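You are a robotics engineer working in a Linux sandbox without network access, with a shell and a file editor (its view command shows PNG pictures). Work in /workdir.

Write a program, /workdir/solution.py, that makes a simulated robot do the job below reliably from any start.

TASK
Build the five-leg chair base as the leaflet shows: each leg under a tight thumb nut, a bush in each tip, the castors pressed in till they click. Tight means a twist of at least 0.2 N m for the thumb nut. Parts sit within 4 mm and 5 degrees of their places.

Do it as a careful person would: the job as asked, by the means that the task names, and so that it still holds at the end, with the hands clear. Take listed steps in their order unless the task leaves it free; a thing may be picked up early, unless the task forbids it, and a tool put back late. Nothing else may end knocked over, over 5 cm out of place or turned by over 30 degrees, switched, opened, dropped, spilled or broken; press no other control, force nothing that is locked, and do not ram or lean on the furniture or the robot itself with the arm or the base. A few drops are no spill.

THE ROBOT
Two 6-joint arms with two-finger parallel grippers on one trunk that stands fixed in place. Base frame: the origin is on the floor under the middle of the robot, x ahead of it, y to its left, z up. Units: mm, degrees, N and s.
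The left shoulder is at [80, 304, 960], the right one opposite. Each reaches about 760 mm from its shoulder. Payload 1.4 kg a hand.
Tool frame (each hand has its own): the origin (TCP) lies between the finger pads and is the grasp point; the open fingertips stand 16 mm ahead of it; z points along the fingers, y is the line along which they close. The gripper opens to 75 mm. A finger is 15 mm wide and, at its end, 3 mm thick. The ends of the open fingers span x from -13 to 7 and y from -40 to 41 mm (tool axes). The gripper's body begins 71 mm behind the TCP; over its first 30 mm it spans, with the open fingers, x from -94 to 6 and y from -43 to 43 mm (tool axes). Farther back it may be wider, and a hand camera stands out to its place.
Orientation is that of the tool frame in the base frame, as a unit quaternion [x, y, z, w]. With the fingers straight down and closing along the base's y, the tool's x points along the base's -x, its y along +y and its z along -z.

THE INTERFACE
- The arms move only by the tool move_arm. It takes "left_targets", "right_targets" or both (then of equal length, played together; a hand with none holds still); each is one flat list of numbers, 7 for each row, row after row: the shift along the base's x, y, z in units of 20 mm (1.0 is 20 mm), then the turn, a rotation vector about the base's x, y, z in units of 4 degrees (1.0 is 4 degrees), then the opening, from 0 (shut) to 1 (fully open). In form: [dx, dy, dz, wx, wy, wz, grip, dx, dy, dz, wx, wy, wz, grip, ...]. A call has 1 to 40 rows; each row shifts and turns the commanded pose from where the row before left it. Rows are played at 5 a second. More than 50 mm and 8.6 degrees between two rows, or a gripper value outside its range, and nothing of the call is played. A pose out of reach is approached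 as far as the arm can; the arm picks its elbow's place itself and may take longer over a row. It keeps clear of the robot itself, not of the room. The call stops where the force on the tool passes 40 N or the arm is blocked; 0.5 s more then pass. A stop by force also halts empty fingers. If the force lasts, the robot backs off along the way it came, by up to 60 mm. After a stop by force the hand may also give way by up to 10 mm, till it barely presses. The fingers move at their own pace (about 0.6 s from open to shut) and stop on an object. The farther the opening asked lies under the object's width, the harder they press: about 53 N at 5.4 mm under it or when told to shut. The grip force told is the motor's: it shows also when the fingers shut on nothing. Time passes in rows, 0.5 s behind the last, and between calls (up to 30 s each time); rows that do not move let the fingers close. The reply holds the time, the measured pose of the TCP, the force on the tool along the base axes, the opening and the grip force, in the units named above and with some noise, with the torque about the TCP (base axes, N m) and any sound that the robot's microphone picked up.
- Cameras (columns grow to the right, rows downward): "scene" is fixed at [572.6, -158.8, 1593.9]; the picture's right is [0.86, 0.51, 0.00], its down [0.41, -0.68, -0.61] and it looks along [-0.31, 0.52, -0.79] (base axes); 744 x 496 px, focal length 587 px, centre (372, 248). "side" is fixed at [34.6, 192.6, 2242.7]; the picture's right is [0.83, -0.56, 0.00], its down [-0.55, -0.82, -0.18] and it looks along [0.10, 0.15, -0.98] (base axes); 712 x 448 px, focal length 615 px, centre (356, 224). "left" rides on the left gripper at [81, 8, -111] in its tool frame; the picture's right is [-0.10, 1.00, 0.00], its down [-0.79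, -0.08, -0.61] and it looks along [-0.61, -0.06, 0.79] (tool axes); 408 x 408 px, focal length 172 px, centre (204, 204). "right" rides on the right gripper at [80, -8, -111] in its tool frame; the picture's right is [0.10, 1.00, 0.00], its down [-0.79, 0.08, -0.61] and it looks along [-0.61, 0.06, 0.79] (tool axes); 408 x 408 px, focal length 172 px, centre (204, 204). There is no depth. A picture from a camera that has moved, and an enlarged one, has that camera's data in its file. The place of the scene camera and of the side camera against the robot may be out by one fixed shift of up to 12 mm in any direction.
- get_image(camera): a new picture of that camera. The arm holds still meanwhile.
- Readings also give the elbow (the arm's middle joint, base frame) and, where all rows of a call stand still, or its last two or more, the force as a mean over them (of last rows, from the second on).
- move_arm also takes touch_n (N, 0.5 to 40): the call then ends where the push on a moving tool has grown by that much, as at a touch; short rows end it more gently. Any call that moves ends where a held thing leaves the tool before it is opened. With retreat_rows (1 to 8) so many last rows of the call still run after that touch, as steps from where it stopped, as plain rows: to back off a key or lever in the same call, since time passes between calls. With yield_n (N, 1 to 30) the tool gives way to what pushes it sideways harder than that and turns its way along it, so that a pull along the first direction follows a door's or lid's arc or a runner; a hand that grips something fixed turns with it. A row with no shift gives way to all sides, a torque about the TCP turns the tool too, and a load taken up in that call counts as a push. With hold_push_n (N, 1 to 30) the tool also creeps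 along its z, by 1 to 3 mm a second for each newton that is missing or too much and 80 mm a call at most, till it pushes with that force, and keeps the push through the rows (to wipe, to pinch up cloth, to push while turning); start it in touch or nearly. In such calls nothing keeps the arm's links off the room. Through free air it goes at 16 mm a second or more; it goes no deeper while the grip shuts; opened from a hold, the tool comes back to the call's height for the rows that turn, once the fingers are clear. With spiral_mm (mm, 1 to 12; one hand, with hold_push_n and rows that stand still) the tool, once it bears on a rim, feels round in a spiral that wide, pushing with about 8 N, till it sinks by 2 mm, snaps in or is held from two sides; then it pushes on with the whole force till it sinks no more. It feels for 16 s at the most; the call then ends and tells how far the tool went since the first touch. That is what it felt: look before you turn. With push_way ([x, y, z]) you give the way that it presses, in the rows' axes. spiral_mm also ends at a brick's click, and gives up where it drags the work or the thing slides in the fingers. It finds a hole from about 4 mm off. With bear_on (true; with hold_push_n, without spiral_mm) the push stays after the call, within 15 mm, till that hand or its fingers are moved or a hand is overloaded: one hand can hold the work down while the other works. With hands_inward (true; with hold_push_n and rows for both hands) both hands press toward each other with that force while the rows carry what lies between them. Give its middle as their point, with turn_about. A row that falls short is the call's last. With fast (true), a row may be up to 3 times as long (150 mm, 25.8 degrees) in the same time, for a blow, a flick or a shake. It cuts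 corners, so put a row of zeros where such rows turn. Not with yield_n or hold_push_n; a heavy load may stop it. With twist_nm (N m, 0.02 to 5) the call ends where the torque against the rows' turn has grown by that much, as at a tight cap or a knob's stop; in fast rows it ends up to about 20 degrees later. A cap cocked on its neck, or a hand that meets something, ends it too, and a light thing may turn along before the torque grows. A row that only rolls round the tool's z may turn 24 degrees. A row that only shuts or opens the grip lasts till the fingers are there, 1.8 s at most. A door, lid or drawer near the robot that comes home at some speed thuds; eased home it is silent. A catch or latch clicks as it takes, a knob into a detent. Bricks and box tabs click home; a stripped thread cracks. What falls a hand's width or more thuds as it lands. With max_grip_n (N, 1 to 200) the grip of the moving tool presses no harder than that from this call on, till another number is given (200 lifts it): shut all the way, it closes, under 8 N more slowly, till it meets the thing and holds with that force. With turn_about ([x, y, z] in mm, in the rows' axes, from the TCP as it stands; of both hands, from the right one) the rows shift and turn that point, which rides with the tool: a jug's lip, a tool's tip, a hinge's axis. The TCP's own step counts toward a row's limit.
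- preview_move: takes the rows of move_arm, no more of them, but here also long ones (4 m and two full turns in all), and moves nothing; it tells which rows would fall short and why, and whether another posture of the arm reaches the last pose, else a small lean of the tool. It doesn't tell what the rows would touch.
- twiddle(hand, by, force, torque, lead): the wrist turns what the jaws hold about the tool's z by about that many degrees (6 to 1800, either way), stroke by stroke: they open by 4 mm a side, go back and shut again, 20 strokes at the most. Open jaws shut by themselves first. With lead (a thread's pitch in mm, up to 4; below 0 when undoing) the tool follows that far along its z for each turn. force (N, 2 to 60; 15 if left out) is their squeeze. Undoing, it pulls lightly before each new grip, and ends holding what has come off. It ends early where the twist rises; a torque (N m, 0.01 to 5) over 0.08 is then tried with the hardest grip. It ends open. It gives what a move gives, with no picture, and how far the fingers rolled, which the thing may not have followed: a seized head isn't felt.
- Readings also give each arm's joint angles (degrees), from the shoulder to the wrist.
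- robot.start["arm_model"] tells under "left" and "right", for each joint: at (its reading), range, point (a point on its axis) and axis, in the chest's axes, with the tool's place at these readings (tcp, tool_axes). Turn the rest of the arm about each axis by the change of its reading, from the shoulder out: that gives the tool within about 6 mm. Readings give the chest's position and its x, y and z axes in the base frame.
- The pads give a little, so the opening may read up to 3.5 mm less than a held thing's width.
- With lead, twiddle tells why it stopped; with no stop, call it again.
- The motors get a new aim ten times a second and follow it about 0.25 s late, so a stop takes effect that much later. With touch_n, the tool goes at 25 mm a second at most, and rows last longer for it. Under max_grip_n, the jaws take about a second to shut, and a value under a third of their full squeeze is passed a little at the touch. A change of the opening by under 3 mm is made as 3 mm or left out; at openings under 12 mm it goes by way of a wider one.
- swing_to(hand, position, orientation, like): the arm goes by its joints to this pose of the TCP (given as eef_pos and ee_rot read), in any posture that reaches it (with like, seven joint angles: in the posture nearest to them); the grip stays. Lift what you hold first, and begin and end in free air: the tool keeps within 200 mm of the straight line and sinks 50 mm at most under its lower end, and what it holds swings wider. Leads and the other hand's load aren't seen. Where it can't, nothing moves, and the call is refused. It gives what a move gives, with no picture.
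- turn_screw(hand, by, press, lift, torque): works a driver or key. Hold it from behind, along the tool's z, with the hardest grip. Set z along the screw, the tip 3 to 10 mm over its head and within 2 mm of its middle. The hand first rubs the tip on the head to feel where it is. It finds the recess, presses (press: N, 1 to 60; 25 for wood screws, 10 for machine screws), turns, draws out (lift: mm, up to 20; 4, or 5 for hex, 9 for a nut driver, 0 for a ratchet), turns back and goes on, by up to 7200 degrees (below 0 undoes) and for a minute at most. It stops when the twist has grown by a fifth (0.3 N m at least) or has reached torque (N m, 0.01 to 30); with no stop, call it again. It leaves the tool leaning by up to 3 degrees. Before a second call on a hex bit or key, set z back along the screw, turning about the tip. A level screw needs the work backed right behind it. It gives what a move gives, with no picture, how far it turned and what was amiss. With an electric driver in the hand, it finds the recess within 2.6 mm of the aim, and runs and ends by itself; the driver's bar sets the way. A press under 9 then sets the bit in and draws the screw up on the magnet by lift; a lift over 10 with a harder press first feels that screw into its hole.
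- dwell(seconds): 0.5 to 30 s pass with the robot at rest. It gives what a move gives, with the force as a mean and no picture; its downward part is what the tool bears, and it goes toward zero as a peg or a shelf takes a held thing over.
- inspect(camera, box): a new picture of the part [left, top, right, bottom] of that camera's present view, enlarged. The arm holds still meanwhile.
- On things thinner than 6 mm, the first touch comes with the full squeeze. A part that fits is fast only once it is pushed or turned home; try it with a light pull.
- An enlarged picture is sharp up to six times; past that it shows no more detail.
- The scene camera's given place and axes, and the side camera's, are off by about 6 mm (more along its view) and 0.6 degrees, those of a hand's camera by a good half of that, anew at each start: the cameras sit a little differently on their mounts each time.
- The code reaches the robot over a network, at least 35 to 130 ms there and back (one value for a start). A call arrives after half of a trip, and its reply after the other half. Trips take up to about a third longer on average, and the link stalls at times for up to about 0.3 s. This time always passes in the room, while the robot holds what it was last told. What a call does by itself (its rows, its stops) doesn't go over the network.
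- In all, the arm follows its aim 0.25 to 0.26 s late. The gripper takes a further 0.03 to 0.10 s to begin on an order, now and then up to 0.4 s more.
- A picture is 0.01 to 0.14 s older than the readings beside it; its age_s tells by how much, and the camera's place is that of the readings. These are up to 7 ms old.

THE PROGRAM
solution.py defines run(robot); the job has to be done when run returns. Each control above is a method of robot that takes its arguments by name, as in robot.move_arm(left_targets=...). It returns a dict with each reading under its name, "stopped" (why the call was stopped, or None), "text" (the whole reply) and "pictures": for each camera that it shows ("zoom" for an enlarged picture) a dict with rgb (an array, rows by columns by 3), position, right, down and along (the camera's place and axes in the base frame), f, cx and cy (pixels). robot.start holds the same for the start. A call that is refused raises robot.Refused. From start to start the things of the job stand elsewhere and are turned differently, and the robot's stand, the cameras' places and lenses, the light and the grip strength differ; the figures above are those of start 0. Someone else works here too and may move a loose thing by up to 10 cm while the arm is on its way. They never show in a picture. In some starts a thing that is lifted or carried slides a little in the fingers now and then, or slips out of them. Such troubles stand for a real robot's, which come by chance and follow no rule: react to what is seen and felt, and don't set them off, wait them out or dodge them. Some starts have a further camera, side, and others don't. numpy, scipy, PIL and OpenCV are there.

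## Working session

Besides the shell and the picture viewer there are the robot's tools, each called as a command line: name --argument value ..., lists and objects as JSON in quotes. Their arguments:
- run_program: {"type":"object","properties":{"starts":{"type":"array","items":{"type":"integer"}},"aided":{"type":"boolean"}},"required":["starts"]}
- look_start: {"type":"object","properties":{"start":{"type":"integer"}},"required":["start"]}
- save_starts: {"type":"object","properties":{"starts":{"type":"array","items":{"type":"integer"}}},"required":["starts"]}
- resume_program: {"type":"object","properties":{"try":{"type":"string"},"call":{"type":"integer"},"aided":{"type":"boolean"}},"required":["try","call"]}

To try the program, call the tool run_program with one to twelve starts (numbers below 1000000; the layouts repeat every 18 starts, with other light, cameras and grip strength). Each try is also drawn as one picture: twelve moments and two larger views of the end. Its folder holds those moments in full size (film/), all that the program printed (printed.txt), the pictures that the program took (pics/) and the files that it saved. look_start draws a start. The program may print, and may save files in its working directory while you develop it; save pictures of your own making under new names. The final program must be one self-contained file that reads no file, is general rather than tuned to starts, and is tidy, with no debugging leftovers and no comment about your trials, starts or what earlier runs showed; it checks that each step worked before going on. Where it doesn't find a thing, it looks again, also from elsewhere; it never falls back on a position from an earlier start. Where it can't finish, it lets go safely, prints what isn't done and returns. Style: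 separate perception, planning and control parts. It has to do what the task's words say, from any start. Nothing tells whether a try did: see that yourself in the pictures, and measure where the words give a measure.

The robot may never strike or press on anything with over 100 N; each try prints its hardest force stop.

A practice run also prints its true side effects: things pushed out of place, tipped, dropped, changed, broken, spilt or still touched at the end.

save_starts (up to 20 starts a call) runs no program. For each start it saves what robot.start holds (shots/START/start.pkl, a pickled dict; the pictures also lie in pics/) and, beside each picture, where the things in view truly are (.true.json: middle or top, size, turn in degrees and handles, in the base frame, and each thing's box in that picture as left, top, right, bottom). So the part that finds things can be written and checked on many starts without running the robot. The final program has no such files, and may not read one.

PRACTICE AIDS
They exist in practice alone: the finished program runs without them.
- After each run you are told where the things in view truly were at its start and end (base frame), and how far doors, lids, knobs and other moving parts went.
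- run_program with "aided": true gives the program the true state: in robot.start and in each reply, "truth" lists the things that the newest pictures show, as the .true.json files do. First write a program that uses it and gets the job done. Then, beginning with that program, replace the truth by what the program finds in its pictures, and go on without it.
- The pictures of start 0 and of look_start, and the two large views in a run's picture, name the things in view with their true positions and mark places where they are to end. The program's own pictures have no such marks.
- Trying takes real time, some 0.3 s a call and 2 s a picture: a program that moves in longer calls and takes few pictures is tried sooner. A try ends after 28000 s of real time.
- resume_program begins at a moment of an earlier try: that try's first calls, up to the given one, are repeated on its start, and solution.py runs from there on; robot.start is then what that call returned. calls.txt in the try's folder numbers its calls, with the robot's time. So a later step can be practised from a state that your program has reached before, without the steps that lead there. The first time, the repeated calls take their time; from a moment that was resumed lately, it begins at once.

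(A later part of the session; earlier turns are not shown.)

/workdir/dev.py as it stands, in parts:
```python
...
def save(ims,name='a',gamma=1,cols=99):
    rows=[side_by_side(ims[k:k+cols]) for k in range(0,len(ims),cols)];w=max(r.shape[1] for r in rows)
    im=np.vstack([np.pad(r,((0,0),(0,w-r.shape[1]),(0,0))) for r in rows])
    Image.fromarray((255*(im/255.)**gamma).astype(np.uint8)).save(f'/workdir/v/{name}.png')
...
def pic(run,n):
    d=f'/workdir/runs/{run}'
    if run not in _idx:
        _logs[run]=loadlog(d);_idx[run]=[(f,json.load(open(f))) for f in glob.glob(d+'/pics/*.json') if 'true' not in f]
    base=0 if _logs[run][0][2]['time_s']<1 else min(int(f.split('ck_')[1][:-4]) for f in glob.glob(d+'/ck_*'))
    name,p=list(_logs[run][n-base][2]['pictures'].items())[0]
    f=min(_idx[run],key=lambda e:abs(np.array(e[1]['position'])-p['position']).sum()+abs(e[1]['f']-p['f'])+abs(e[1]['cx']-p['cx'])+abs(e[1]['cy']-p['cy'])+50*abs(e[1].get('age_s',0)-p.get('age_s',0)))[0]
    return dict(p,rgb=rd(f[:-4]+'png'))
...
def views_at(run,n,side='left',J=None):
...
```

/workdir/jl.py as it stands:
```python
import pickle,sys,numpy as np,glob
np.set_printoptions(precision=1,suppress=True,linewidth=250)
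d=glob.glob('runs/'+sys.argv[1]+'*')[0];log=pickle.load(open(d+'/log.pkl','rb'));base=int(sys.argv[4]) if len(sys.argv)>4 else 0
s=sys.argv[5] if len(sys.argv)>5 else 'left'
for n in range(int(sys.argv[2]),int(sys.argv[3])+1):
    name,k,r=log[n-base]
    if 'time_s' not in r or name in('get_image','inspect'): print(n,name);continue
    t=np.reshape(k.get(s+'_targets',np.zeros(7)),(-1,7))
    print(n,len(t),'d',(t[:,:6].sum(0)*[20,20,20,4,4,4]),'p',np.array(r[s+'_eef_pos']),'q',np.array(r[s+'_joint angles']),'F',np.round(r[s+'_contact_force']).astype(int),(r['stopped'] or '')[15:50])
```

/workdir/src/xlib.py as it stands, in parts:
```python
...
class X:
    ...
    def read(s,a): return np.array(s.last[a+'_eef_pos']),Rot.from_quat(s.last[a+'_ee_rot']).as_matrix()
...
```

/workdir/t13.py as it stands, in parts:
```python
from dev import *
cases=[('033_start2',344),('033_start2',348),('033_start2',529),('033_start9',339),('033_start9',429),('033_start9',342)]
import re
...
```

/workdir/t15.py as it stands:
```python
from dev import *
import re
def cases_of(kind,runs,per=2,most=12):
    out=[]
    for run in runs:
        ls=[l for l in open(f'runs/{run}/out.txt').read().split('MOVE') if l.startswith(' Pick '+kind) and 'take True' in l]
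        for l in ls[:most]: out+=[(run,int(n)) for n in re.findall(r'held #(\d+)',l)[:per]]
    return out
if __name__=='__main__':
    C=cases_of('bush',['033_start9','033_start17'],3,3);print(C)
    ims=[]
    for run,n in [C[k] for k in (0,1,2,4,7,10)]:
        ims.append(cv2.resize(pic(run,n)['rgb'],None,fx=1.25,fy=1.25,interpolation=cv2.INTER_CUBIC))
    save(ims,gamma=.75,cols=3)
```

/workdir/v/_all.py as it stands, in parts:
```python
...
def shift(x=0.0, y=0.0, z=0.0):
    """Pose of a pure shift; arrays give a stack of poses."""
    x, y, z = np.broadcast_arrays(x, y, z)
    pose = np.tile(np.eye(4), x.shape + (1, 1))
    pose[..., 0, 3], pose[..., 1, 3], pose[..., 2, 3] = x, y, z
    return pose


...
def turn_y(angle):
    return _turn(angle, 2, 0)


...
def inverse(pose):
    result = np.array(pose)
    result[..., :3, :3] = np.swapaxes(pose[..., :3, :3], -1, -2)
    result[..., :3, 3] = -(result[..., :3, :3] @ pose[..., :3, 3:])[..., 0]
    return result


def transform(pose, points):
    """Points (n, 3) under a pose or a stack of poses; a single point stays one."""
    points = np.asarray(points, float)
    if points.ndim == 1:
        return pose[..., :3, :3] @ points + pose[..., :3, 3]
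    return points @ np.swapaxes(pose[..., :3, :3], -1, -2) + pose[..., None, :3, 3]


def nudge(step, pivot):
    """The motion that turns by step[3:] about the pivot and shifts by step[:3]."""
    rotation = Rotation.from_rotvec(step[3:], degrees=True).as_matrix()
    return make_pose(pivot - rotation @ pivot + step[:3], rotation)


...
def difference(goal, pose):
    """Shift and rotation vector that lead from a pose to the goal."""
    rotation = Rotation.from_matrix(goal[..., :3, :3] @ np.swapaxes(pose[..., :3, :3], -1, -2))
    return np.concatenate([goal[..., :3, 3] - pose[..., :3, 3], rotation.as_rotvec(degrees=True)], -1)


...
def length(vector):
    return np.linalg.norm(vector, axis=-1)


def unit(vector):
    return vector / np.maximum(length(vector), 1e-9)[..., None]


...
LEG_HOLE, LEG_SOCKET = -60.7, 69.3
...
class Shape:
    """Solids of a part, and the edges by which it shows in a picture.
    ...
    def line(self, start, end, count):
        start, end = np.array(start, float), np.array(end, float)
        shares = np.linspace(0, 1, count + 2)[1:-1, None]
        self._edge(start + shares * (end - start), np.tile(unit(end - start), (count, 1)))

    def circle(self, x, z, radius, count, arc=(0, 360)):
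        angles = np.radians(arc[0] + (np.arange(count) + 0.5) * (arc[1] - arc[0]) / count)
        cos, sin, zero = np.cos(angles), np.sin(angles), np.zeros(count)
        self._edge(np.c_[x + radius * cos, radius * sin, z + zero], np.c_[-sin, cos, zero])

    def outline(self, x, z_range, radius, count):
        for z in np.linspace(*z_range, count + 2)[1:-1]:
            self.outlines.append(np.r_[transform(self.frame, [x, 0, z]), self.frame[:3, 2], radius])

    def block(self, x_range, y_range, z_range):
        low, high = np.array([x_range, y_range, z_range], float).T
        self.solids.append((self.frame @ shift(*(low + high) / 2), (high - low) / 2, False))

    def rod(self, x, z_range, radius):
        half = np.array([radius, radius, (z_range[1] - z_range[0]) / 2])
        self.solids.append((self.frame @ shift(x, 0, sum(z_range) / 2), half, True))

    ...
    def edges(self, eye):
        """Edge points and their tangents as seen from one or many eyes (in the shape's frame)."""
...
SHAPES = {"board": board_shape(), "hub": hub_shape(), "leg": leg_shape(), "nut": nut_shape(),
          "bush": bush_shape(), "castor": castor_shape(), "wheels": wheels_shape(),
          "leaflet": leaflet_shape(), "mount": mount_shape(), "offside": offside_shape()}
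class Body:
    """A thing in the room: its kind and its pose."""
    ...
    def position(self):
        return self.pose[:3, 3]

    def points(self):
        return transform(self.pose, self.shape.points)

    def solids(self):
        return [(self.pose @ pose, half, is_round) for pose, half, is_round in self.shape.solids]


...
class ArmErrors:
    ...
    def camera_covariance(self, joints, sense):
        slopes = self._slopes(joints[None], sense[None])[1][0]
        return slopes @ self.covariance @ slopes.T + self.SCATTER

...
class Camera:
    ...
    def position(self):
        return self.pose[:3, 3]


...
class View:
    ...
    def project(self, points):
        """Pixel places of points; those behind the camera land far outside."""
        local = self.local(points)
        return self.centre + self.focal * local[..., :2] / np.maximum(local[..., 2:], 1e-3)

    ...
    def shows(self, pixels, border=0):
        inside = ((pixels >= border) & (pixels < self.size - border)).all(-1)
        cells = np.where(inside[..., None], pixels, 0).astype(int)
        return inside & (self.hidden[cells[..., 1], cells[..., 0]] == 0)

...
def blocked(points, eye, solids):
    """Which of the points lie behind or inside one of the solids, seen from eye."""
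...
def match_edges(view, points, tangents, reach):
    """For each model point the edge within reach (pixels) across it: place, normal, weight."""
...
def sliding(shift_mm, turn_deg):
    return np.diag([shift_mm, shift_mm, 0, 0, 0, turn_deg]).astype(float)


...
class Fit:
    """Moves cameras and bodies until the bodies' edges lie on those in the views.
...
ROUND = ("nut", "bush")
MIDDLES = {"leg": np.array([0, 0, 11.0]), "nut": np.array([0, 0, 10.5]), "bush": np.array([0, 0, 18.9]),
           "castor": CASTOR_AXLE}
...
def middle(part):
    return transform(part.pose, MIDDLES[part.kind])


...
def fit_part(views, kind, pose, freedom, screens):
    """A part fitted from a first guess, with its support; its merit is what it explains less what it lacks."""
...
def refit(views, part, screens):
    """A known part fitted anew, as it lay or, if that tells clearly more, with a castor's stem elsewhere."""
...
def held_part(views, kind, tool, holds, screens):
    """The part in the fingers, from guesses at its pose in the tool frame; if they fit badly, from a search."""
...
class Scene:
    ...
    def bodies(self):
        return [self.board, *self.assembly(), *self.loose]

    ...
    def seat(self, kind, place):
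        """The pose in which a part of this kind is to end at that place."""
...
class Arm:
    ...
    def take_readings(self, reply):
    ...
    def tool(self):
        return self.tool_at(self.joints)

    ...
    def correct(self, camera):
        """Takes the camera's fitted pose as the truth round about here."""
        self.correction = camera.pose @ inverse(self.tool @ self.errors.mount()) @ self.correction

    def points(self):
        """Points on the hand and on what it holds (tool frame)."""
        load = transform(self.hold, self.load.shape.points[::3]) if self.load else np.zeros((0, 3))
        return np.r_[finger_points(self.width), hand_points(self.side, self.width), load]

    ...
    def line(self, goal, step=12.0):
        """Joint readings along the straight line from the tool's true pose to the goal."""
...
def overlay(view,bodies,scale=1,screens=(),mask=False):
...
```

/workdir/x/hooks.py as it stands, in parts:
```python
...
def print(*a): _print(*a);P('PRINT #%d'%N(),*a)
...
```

View /workdir/v/a.png

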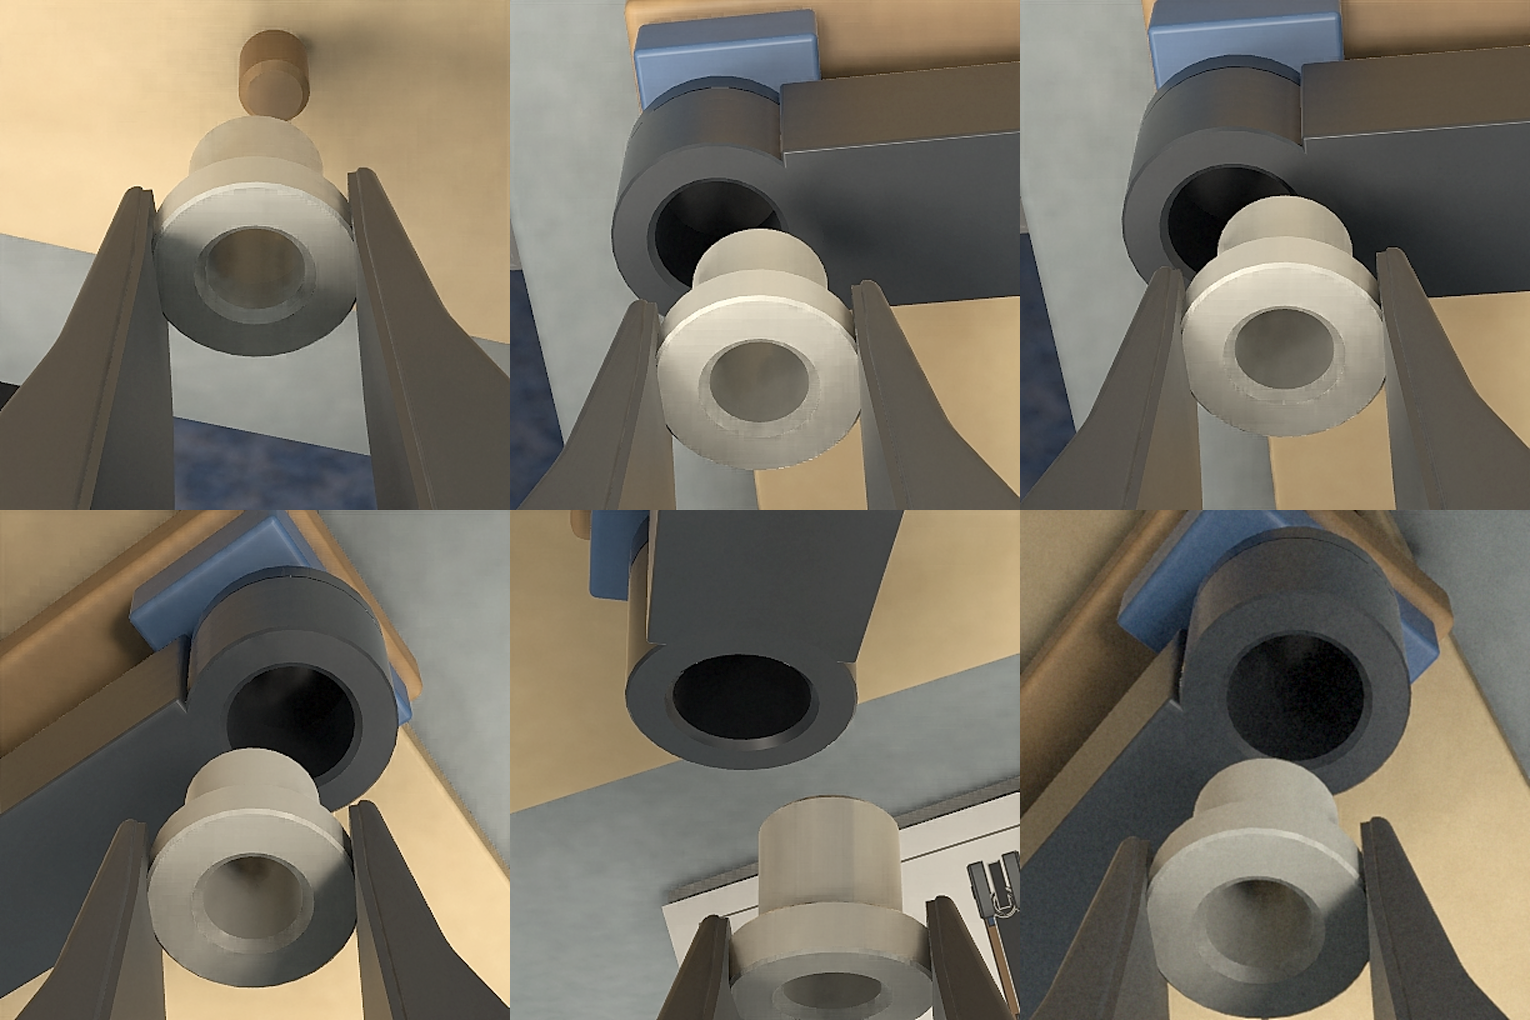

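```bash
cd /workdir; cat > t16.py <<'E'
from t15 import *
from scipy.optimize import least_squares
def gather(kind,runs,most=4,per=2):
    data=[]
    for run in runs:
        ls=[l for l in open(f'runs/{run}/out.txt').read().split('MOVE') if l.startswith(' Pick '+kind) and 'take True' in l][:most]
        for l in ls:
            n=int(re.findall(r'recheck #(\d+)',l)[0]);J,arm,V=views_at(run,n);S=J.scene
            fit=Fit(V[:1],[S.board,S.hub],{V[0].camera:np.linalg.cholesky(arm.errors.camera_covariance(arm.joints,arm.sense))},screens=S.bodies()+[S.mount])
            c=np.array(re.findall(r'\[([^\]]*)\]',l)[0].split(),float);p=min(S.loose,key=lambda p:length(middle(p)-c))
            q=refit(V if kind=='leg' else V[-1:],p,[b for b in S.bodies() if b is not p])
            if q.support>.8 and abs(q.position[2]-S.level)<.3 and kind!='castor': data.append(dict(tag=(run,n,'board'),V=V[-1:],T=q.pose,F=np.diag([9,9,.4,.1,.1,9*(kind=='leg')]),S=[b for b in S.bodies() if b is not p]))
            m=choose_hold(l,J,kind,p)
            for n in re.findall(r'held #(\d+)',l)[:per]:
                J,arm,V=views_at(run,int(n),J=J)
                q=max((held_part(V,kind,arm.tool,[h],[]) for h in m),key=lambda q:q.merit)
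                q=held_part(V,kind,arm.tool,[inverse(arm.tool)@q.pose],[])
                if q.support>.7: data.append(dict(tag=(run,int(n),'held'),V=V[1:],T=q.pose,F=np.diag([9,9,9,9,9,9*(kind not in ROUND)]),S=[],tool=arm.tool))
    return data
def choose_hold(l,J,kind,p):
    run=[r for r in _logs if l in open(f'runs/{r}/out.txt').read()][0];n=int(re.findall(r'lower #(\d+)',l)[0])
    r=_logs[run][n][2];side='left' if ' l t' in l.split('\n')[0] else 'right';arm=J.shop.arms[side];arm.take_readings(r);arm.correction=np.eye(4)
    h=inverse(arm.tool)@p.pose;d=transform(h,MIDDLES[kind])
    if kind in ROUND: h=shift(-1.5-d[0],-d[1],9.5-d[2])@h
    else: h=shift(y=-d[1])@h
    return [h]
from dev import _logs
def calibrate(make,par,data,fixed={},reaches=(6,5,4,3,2.5,2,2,2),names=None):
    par=np.array(par,float);k=len(par)
    for d in data: d['T0']=d['T'];d['x']=np.zeros(6)
    def pose(d,x): return nudge(d['F']@x,d['T0'][:3,3])@d['T0']
    for it,reach in enumerate(reaches):
        s=make(par);M=[]
        for d in data:
            T=pose(d,d['x']);b=Body('x',T,s);sol=b.solids()+[so for o in d['S'] for so in o.solids()];m=[]
            for v in d['V']:
                eye=transform(inverse(T),v.camera.position);pts,tan=s.edges(eye);pl=transform(T,pts)
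                keep=np.flatnonzero(v.shows(v.project(pl),3)&~blocked(pl+DEPTH*unit(v.camera.position-pl),v.camera.position,sol))
                if len(keep): m.append((v,eye,keep,*match_edges(v,pl[keep],tan[keep]@T[:3,:3].T,reach)))
            M.append(m)
        def res(x):
            s=make(x[:k]);out=[(x[:k]-par)*(30 if it<1 else 2),[(x[i]-v)*100 for i,v in fixed.items()]]
            for j,(d,m) in enumerate(zip(data,M)):
                y=x[k+6*j:k+6*j+6];T=pose(d,y);out.append(y*.6)
                for v,eye,keep,pl,nm,w in m: out.append(((v.project(transform(T,s.edges(eye)[0][keep]))-pl)*nm).sum(1)*np.sqrt(w))
            return np.concatenate(out)
        r=least_squares(res,np.r_[par,np.concatenate([d['x'] for d in data])],loss='cauchy',f_scale=max(reach/4,.6),max_nfev=5);par=r.x[:k]
        for j,d in enumerate(data): d['x']=r.x[k+6*j:k+6*j+6]
    print(*['%s %.2f'%e for e in zip(names.split(),par)],'cost %.0f'%r.cost)
    for d in data: d['T']=pose(d,d['x'])
    return par
DEPTH=.6
def crop(d,s,size=230):
    v=d['V'][0];b=Body('nut',d['T'],s);im=overlay(v,[b],2);u=v.project(b.points());u=u[v.shows(u)];c=(2*u.mean(0)).astype(int)
    return np.pad(im,((size,size),(size,size),(0,0)))[c[1]:c[1]+2*size,c[0]:c[0]+2*size]
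def report(data,at):
    for d in data:
        if 'tool' in d: H=inverse(d['tool'])@d['T'];print(d['tag'],transform(H,at),H[:3,2]*57.3)
        else: print(d['tag'],d['F']@d['x'])
def bush(p):
    rA,rB,zB,zF,rC,rD,zD,rE,zE=p;s=Shape();H=22
    s.rod(0,(zF,zB),rB);s.rod(0,(zB,H),rA);s.rod(0,(0,zF),rE);s.outline(0,(zF,zB),rB,3);s.outline(0,(zE,zF),rE,8)
    for r,z,n in((rA,H,48),(rB,zB,48),(rB,zF,48),(rC,H,30),(rD,zD,30),(rE,zE,30)): s.circle(0,z,r,n)
    s.solids[0]=(shift(z=(zF+zB-1)/2),np.array([rB,rB,(zB-1-zF)/2]),True);s.solids.pop(1)
    return s
def nut(p):
    rA,rB,zB,rC,rD,zD,rK,zK=p;s=Shape();H=16
    s.rod(0,(zK,zB-.5),rB)
    for r,z,n in((rA,H,48),(rB,zB,48),(rC,H,30),(rD,zD,30),(rK,zK,48)): s.circle(0,z,r,n)
    return s
if __name__=='__main__':
    runs=['033_start9','033_start17']
    D=gather('bush',runs,3)
    for d in D: d['T']=d['T']@shift(z=-.5*('tool' in d))
    p=calibrate(bush,[11.6,12.04,21.5,16.8,6.5,5.5,21,8.45,1.2],D,names='rA rB zB zF rC rD zD rE zE');report(D,[0,0,19.4])
    ims=[crop(D[k],bush(p)) for k in(1,5,7)]
    D=gather('nut',runs+['033_start2'],2,1)
    p=calibrate(nut,[12.5,13,15.55,5.03,4.42,15.3,13.45,6.2],D,names='rA rB zB rC rD zD rK zK');report(D,[0,0,11])
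    save(ims+[crop(D[k],nut(p)) for k in(0,1,2)],gamma=.8,cols=3)
E
time OMP_NUM_THREADS=1 python t16.py
```

```text
rA 11.64 rB 12.03 zB 21.53 zF 16.29 rC 6.78 rD 5.54 zD 20.76 rE 8.34 zE 0.91 cost 82
('033_start9', 533, 'held') [-2.58 -0.    9.08] [ -0.73  -0.71 -57.29]
('033_start9', 536, 'held') [-2.52 -0.    9.  ] [ -0.82  -0.63 -57.29]
('033_start9', 636, 'board') [-0.1  -0.32  0.   -0.93  0.34  0.  ]
('033_start9', 642, 'held') [-2.04 -0.01  9.05] [  1.06  -0.19 -57.29]
('033_start9', 646, 'held') [-2.   -0.01  9.  ] [  1.02  -0.24 -57.29]
('033_start9', 660, 'board') [-0.03  0.02 -0.02 -0.02  0.05  0.  ]
('033_start9', 670, 'held') [-1.72 -0.01 10.43] [-28.67  -1.89 -49.57]
('033_start9', 673, 'held') [-1.8  -0.02 10.56] [-28.66  -1.89 -49.58]
('033_start17', 706, 'board') [-0.02  0.   -0.01 -0.01  0.06  0.  ]
('033_start17', 714, 'held') [-1.29 -0.04  8.55] [ -0.34  -2.14 -57.26]
('033_start17', 717, 'held') [-1.18 -0.04  8.39] [ -0.47  -2.06 -57.26]
('033_start17', 743, 'board') [-0.02 -0.01  0.01 -0.05  0.08  0.  ]
('033_start17', 752, 'held') [-1.25 -0.04  9.18] [ -0.01  -0.18 -57.3 ]
('033_start17', 755, 'held') [-1.33 -0.04  9.28] [  0.16  -0.12 -57.3 ]
('033_start17', 918, 'held') [-2.65 -0.02  8.55] [  1.06   0.78 -57.28]
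('033_start17', 922, 'held') [-2.51 -0.01  8.33] [  1.11   0.81 -57.28]
rA 12.40 rB 12.82 zB 15.39 rC 4.98 rD 4.37 zD 15.33 rK 13.37 zK 6.48 cost 116
('033_start9', 332, 'board') [ 0.01  0.04  0.11 -0.02 -0.02  0.  ]
('033_start9', 339, 'held') [-1.8   0.02  6.78] [ -0.32   0.83 -57.29]
('033_start9', 422, 'board') [-0.01  0.17 -0.18 -0.01  0.04  0.  ]
('033_start9', 429, 'held') [-0.51 -0.01  7.86] [  0.13   0.11 -57.3 ]
('033_start17', 517, 'board') [-0.1  -0.03  0.27 -0.02  0.03  0.  ]
('033_start17', 527, 'held') [-2.2  -0.03  6.52] [ -0.12  -0.07 -57.3 ]
('033_start17', 616, 'board') [ 0.06  0.12 -0.05  0.02  0.02  0.  ]
('033_start17', 624, 'held') [ 0.47 -0.01  7.55] [ -0.87   0.26 -57.29]
('033_start2', 335, 'board') [-0.06  0.14  0.12  0.01 -0.03  0.  ]
('033_start2', 344, 'held') [ 0.02 -0.02  8.95] [ -1.19  -0.3  -57.29]
('033_start2', 516, 'board') [-0.29 -0.32 -0.5  -0.02 -0.01  0.  ]
('033_start2', 529, 'held') [-0.55 -0.04  8.53] [ -0.26   0.13 -57.3 ]
real	0m17.773s
user	0m17.390s
sys	0m0.252s
```

View /workdir/v/a.png

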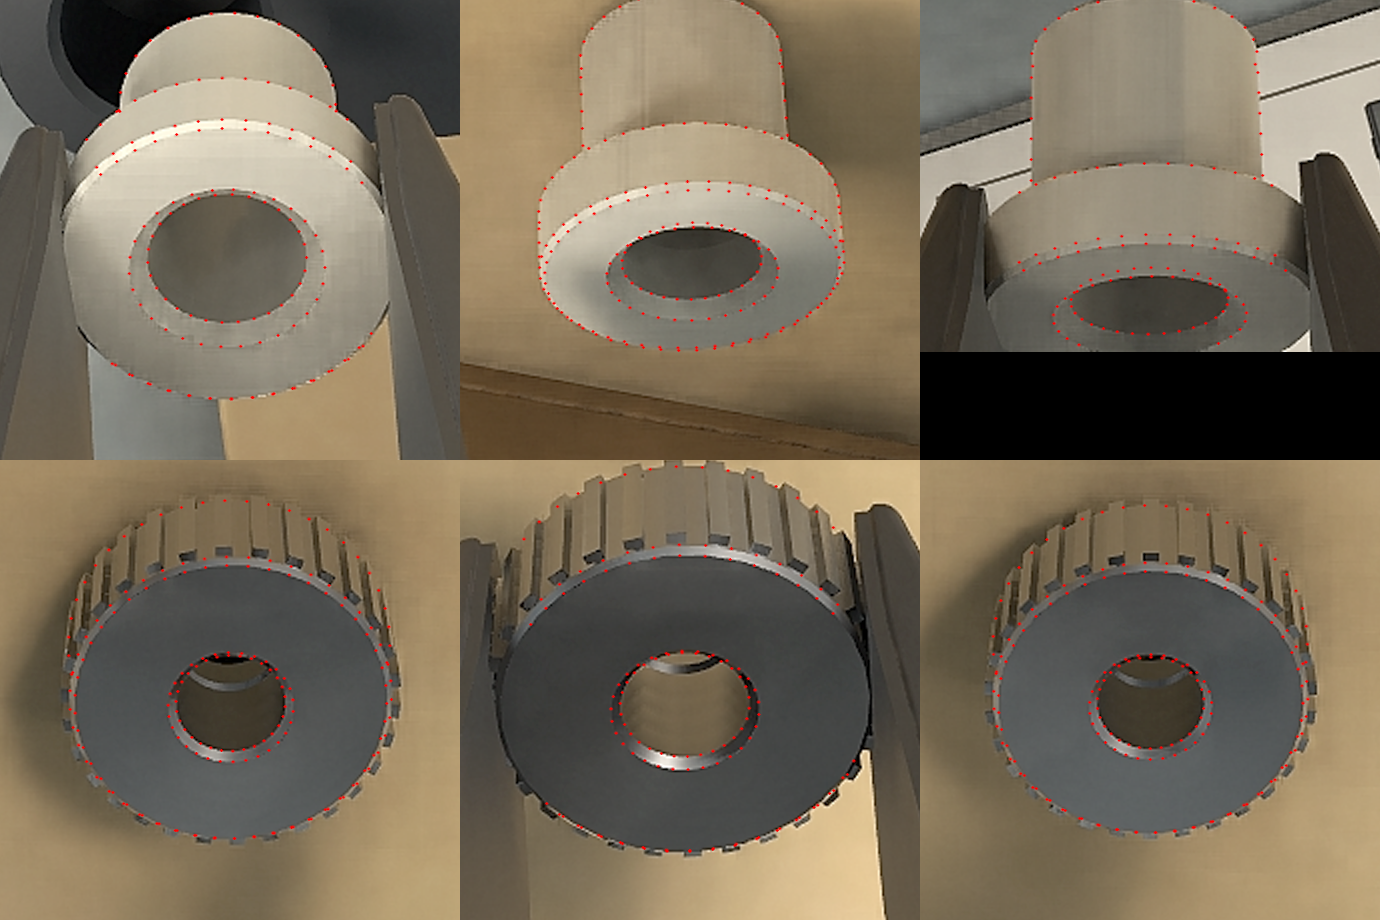

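```bash
cd /workdir; cat > t17.py <<'E'
from t16 import *
def leg(p):
    w,x0,rH,rH2,zH2,x2,rO,rS,rS2,zS2,zE=p;s=Shape();H=22
    s.block((x0,x2),(-w,w),(0,H-1.3));s.rod(x2,(0,H-1.3),rO);s.outline(x2,(2,H),rO,6)
    for z in (H-zE,zE):
        for y in(-w,w): s.line([x0,y,z],[61,y,z],40)
        s.line([x0,-w,z],[x0,w,z],12)
    s.circle(x2,zE,rO,24,(-120,120));s.circle(x2,H,rO,36,(-120,120))
    for x,r,z,n in((LEG_HOLE,rH,H,24),(LEG_HOLE,rH2,zH2,24),(x2,rS,H,36),(x2,rS2,zS2,36)): s.circle(x,z,r,n)
    return s
def seatviews(run,ns,place):
    out=[]
    for n in ns:
        J,arm,V=views_at(run,n);S=J.scene
        Fit(V[:1],[S.board,S.hub],{V[0].camera:np.linalg.cholesky(arm.errors.camera_covariance(arm.joints,arm.sense)),S.hub:sliding(1,.5)},screens=S.bodies()+[S.mount])
        Fit(V,[S.board,S.hub],{V[0].camera:np.linalg.cholesky(arm.errors.camera_covariance(arm.joints,arm.sense)),S.hub:sliding(1,.5)},(5,3,2,2),screens=S.bodies()+[S.mount])
        arm.correct(V[0].camera);T=S.seat('leg',place)
        sc=[Body('bush',arm.tool@shift(-1.5,0,28)@turn_y(180),SHAPES['bush'])]
        q=fit_part(V[:1],'leg',T,sliding(1,1),sc);q=fit_part(V[1:],'leg',q.pose,sliding(1,.2),sc);print(run,n,'%.2f'%q.support,difference(q.pose,T))
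        out.append(dict(tag=(run,n,'seat'),V=V[1:],T=q.pose,F=np.diag([9,9,.4,.1,.1,1.]),S=sc))
    return out
if __name__=='__main__':
    D=gather('leg',['033_start9','033_start2','033_start17','033_start16'],2,2)
    D+=seatviews('033_start9',[536,646],2)+seatviews('033_start9',[673],4)+seatviews('033_start17',[717],2)
    p=calibrate(leg,[12.45,-83.5,5.1,4.5,21.3,69.3,14.4,9.5,8.55,21,.3],D,names='w x0 rH rH2 zH2 x2 rO rS rS2 zS2 zE',reaches=(5,4,3,2.5,2,2,2));report(D,[-22,0,11])
    save([overlay(D[k]['V'][0],[Body('nut',D[k]['T'],leg(p))],1.25) for k in(0,1,2,-1,-2,-4)],gamma=.6,cols=3)
E
time OMP_NUM_THREADS=1 python t17.py
```

```text
033_start9 536 0.97 [ 0.57 -0.06  0.    0.    0.    0.02]
033_start9 646 0.92 [0.72 0.24 0.   0.   0.   0.14]
033_start9 673 1.00 [ 1.01  0.3   0.    0.    0.   -0.18]
033_start17 717 0.93 [ 0.5   1.04  0.    0.    0.   -0.26]
w 12.40 x0 -83.49 rH 4.88 rH2 4.56 zH2 21.39 x2 69.30 rO 14.43 rS 9.55 rS2 8.58 zS2 21.13 zE 0.25 cost 322
('033_start9', 129, 'board') [ 0.2  -0.51 -0.   -0.   -0.   -0.  ]
('033_start9', 137, 'held') [29.39  0.25  1.4 ] [-18.94  -0.67 -54.07]
('033_start9', 140, 'held') [29.76  0.27  1.78] [-19.53  -1.1  -53.86]
('033_start9', 203, 'held') [29.2   0.16 -0.21] [-19.51  -1.08 -53.86]
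('033_start9', 206, 'held') [29.34  0.11  0.43] [-19.91  -1.25 -53.72]
('033_start2', 129, 'board') [-0.02  0.03 -0.   -0.   -0.    0.  ]
('033_start2', 135, 'held') [-34.06   0.3    9.77] [  0.49   0.37 -57.3 ]
('033_start2', 138, 'held') [-33.95   0.14  10.12] [  0.17   0.65 -57.3 ]
('033_start2', 154, 'board') [-0.02  0.01  0.   -0.    0.    0.  ]
('033_start2', 160, 'held') [-2.43  0.05  9.99] [  0.15   0.18 -57.3 ]
('033_start2', 164, 'held') [-2.49 -0.09 10.03] [  0.38   0.93 -57.29]
('033_start17', 128, 'board') [-0.03 -0.07  0.    0.   -0.    0.01]
('033_start17', 134, 'held') [30.15  0.2   5.21] [-10.06   0.14 -56.41]
('033_start17', 137, 'held') [30.46  0.24  9.4 ] [ -6.5   -0.53 -56.93]
('033_start17', 197, 'board') [-0.04  0.    0.    0.   -0.   -0.01]
('033_start17', 205, 'held') [-33.17   0.12  11.95] [  0.6    0.73 -57.29]
('033_start17', 208, 'held') [-33.33   0.1   11.94] [  0.48   0.24 -57.3 ]
('033_start16', 137, 'held') [28.74  0.11  0.25] [-19.65   0.19 -53.83]
('033_start16', 140, 'held') [29.23  0.13  0.52] [-20.16   0.33 -53.63]
('033_start16', 184, 'board') [-0.01  0.03 -0.01 -0.   -0.   -0.  ]
('033_start16', 194, 'held') [-37.2    0.88   5.06] [  3.74   0.41 -57.18]
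('033_start16', 197, 'held') [-37.06   0.25   8.98] [  0.93   0.11 -57.29]
('033_start9', 536, 'seat') [ 0.03  0.04  0.    0.   -0.   -0.02]
('033_start9', 646, 'seat') [-0.01 -0.07  0.    0.    0.   -0.01]
('033_start9', 673, 'seat') [-0.15  0.1  -0.    0.    0.   -0.  ]
('033_start17', 717, 'seat') [ 0.   -0.08  0.   -0.    0.   -0.01]
real	0m14.661s
user	0m13.529s
sys	0m0.429s
```

View /workdir/v/a.png

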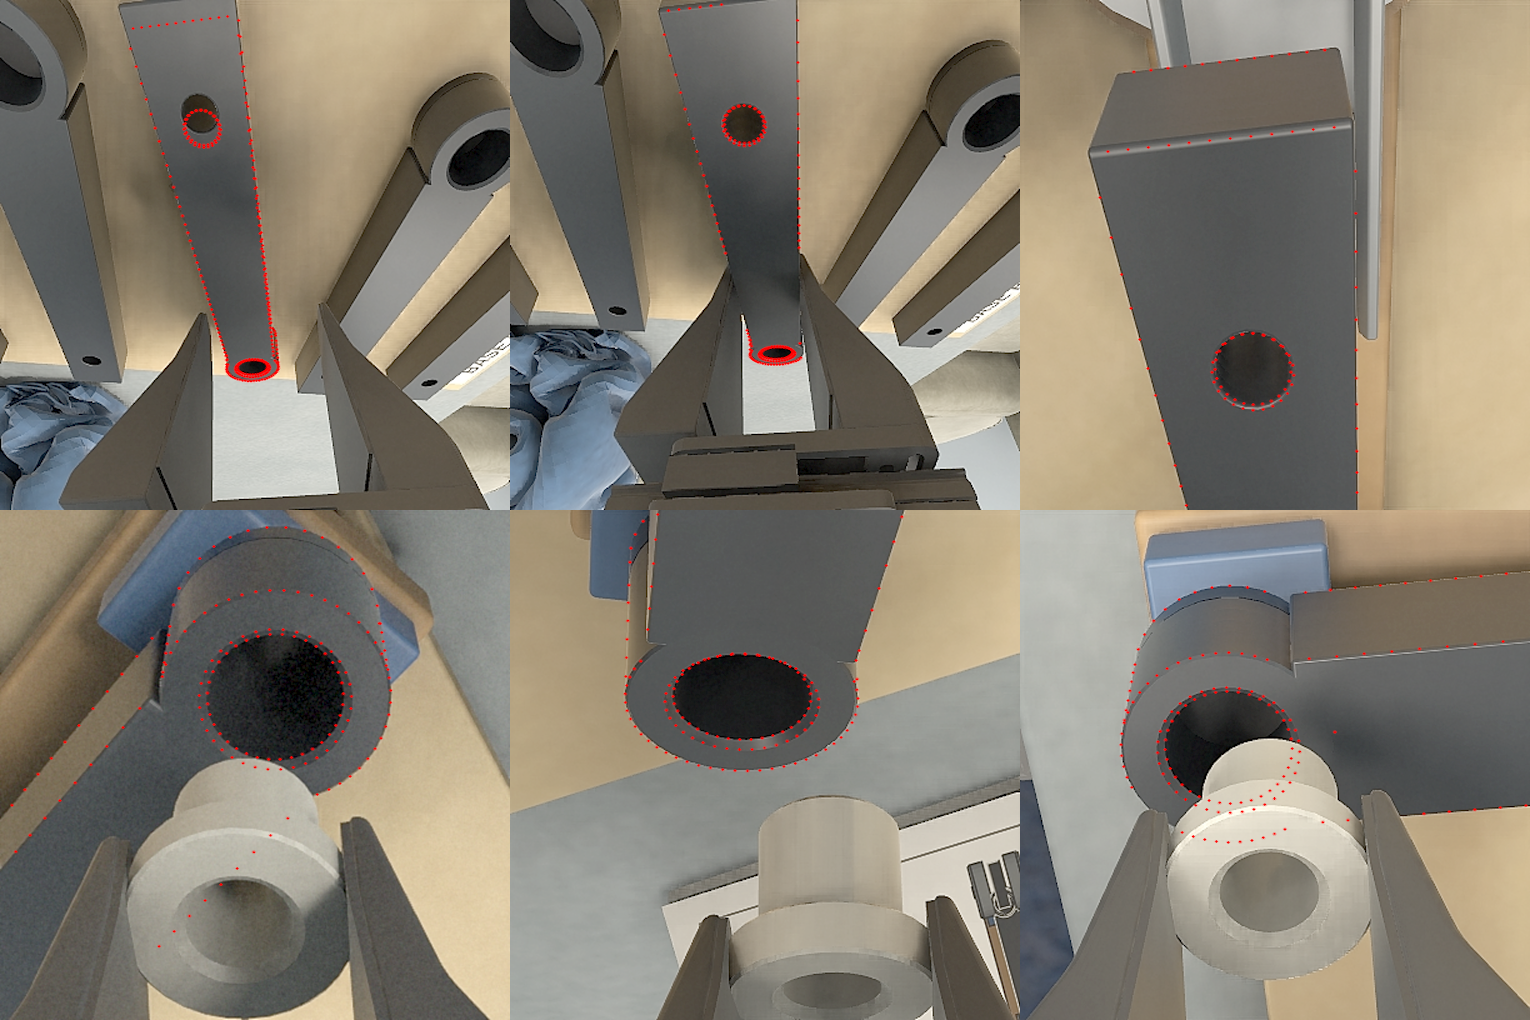

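```bash
cd /workdir; python jl.py 033_start9 155 171 | cut -c1-150; python jl.py 033_start9 318 325 | cut -c1-150; for r in 9 17 4 2 16; do grep -A2 -B1 "does not sink" runs/033_start$r/out.txt | grep "sink #\|held" | cut -c1-90 | paste - - ; done
```

```text
155 3 d [ 1.6 -0.9 15.2 -0.6 -1.3 -0. ] p [579.8 128.9 836.5] q [ 17.9  61.2   0.   44.8  53.8  84.3 -18.2] F [ 2 -1 -4] 
156 3 d [ 0.6 -0.4  2.3 -0.  -0.3 -0. ] p [579.8 129.2 836.7] q [ 17.9  61.2   0.   44.9  53.8  84.3 -18.2] F [16 -5 -3] 
157 4 d [ -9.    3.2 -41.4   1.4   4.3   0. ] p [578.  129.5 826.8] q [ 17.9  62.2   0.   45.1  53.4  84.3 -18.2] F [-5  1  1] 
158 3 d [ 0.9 -3.8 12.3 -1.3 -1.5 -0.5] p [578.  128.6 823.6] q [ 18.   62.1   0.   45.9  52.5  84.1 -18.2] F [ 9 -2 -1] 
159 3 d [ -5.3   3.4 -24.1   1.2   1.9   0.2] p [578.1 129.  817.2] q [ 17.9  62.    0.   47.7  50.7  84.2 -18.2] F [12 -4  5] 
160 3 d [ -3.7   1.1 -18.4   0.4   1.3   0. ] p [578.4 128.8 813.3] q [ 17.9  62.1   0.   48.4  49.7  84.2 -18.2] F [ 4 -2  7] 
161 3 d [-0.2  0.  -3.   0.   0.   0. ] p [578.3 128.2 812.5] q [ 18.   62.1   0.   48.6  49.5  84.2 -18.2] F [ 4 -1  6] 
162 13 d [ 0.5 -0.1 -1.8 -0.1  0.1  0.2] p [578.4 128.7 812. ] q [ 18.   62.1   0.   48.6  49.4  84.2 -18.2] F [-5  2  6] 
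163 13 d [-3.1  1.  -5.  -0.1  0.9  0.8] p [578.6 128.5 810.6] q [ 18.   62.3   0.   48.7  49.2  84.2 -18.1] F [ 2 -1  7] 
164 13 d [-3.7  1.2 -5.  -0.1  0.8  0.8] p [578.3 127.6 808.6] q [ 18.   62.3   0.   49.1  48.7  84.2 -18.1] F [-2  1  8] 
165 13 d [ 3.5 -1.2  1.5 -0.6 -0.6  0.8] p [579.3 128.5 809.1] q [ 17.9  62.3   0.   49.   48.7  84.2 -18. ] F [ 8 -3 10] 
166 13 d [-3.2  1.1 -4.2 -0.5  1.   1.9] p [579.1 128.6 808.7] q [ 17.9  62.3   0.   49.1  48.7  84.1 -18. ] F [-5  2  8] 
167 1 d [0. 0. 0. 0. 0. 0.] p [579.4 129.  810.9] q [ 17.8  62.    0.   49.1  48.7  84.2 -18. ] F [-5  2  0] 
168 3 d [ 0.3  0.4  2.2  0.  -0.2  0.1] p [579.7 129.2 811.3] q [ 17.8  62.    0.   49.   48.8  84.2 -18. ] F [ 3  0 -2] 
169 9 d [-1.7  3.3 43.5  0.3  0.9 -0.1] p [578.3 130.7 853.4] q [ 17.7  61.5   0.   40.4  58.5  84.1 -18.1] F [-9  1 -3] 
170 get_image
171 inspect
318 3 d [-1.1 -0.  -1.5 -0.1  0.3 -0. ] p [552.5 145.6 833.5] q [ 18.4  62.9   0.   41.5  63.8  88.  -19.5] F [-2  1 -1] 
319 3 d [ -5.    0.1 -21.6   0.4   2.2  -0.1] p [551.1 146.4 827. ] q [ 18.4  63.6   0.   41.5  63.7  88.1 -19.5] F [ 1 -1  1] 
320 3 d [-1.  -1.3 -3.2 -0.6  1.  -0. ] p [551.2 146.6 815.9] q [ 18.3  65.5   0.   40.4  63.8  87.9 -19.5] F [-16   5  -2] 
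321 3 d [ 4.   0.1 -1.9 -0.1 -1.9  0.1] p [551.9 146.6 816.2] q [ 18.3  64.5   0.   42.2  62.3  88.  -19.5] F [12 -4  5] 
322 13 d [ -9.2   2.8 -27.1   0.9   3.1   0.2] p [551.1 146.1 814.7] q [ 18.4  64.6   0.   42.5  62.1  88.  -19.5] F [10 -3 10] 
323 13 d [ 1.5 -0.6 -0.9 -0.3 -0.1  0.8] p [551.3 146.5 814.3] q [ 18.3  64.5   0.   42.6  62.   88.  -19.5] F [-10   3   7] 
324 13 d [-2.1  0.5 -4.2 -0.4  0.6  1.9] p [553.1 146.1 797.4] q [ 18.3  66.2   0.   43.3  59.8  88.  -19.4] F [2 0 4] 
325 2 d [13.2 -3.  22.6 -0.7 -3.8  0. ] p [553.3 146.4 798.7] q [ 18.3  65.9   0.   43.6  59.7  88.1 -19.5] F [-3  1 -2] 
  sink #166 h9.4 [0.2 -0.3 0.1 -0.2 0.4] Fz8	  held #171 0.98 [1.2 -0.2 -2.1 0.1 6.5 -0.4] 
  sink #221 h8.2 [-0.4 0.6 0.4 -0.1 0.1] Fz13	  held #226 0.99 [1.0 -0.3 -1.9 0.8 6.5 -0.1] 
  sink #164 h8.7 [1.0 -1.0 0.3 -0.4 -0.1] Fz9	  held #169 0.81 [5.2 0.3 -3.1 -1.2 5.5 -0.1] 
  sink #260 h6.4 [-0.5 0.2 0.2 0.1 0.3] Fz11	  held #265 0.94 [0.5 -0.1 -4.6 0.0 6.4 0.0] 
  sink #317 h9.3 [0.6 -0.9 0.0 -0.2 0.2] Fz9	  held #322 0.74 [5.1 0.9 -3.6 -2.7 5.2 -0.1] 
  sink #432 h5.2 [-0.8 0.1 -0.0 0.0 0.5] Fz9	  held #437 0.88 [-1.0 -0.0 -6.2 0.4 6.5 -0.2] 
  sink #183 h8.7 [0.0 0.8 -0.3 0.2 0.3] Fz9	  held #188 0.98 [1.6 0.0 -1.6 -0.4 6.6 0.0] 
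  sink #246 h9.4 [-0.5 -0.4 -0.1 -0.0 0.3] Fz9	  held #251 0.97 [1.3 0.1 -2.1 -0.5 6.5 -0.0] 
  sink #202 h6.3 [0.1 -0.0 0.2 -0.1 0.4] Fz11	  held #207 0.99 [0.8 0.2 -1.9 -0.4 4.7 0.4] 
  sink #262 h8.5 [-0.2 -0.8 -0.3 -0.1 0.5] Fz8	  held #267 0.94 [1.0 0.3 -2.5 -0.4 6.6 0.1] 
  sink #268 h4.2 [1.0 -0.4 -0.2 -0.2 0.3] Fz12	  held #273 0.88 [-1.4 -0.4 1.3 -0.2 -2.4 0.3] 
  sink #336 h15.6 [0.1 -0.7 0.1 -0.2 0.7] Fz12	  held #341 0.93 [-1.0 -0.1 -0.2 -0.0 -2.5 0.1] 
```

```bash
cd /workdir; cat > t18.py <<'E'
from dev import *
ims=[]
for run,n in [('033_start9',140),('033_start9',171),('033_start9',111),('033_start9',278),('033_start9',329),('033_start9',342)]:
    ims.append(cv2.resize(pic(run,n)['rgb'],None,fx=1.25,fy=1.25,interpolation=cv2.INTER_CUBIC))
save(ims,gamma=.6,cols=3)
E
python t18.py
```

```text
(no output)
```

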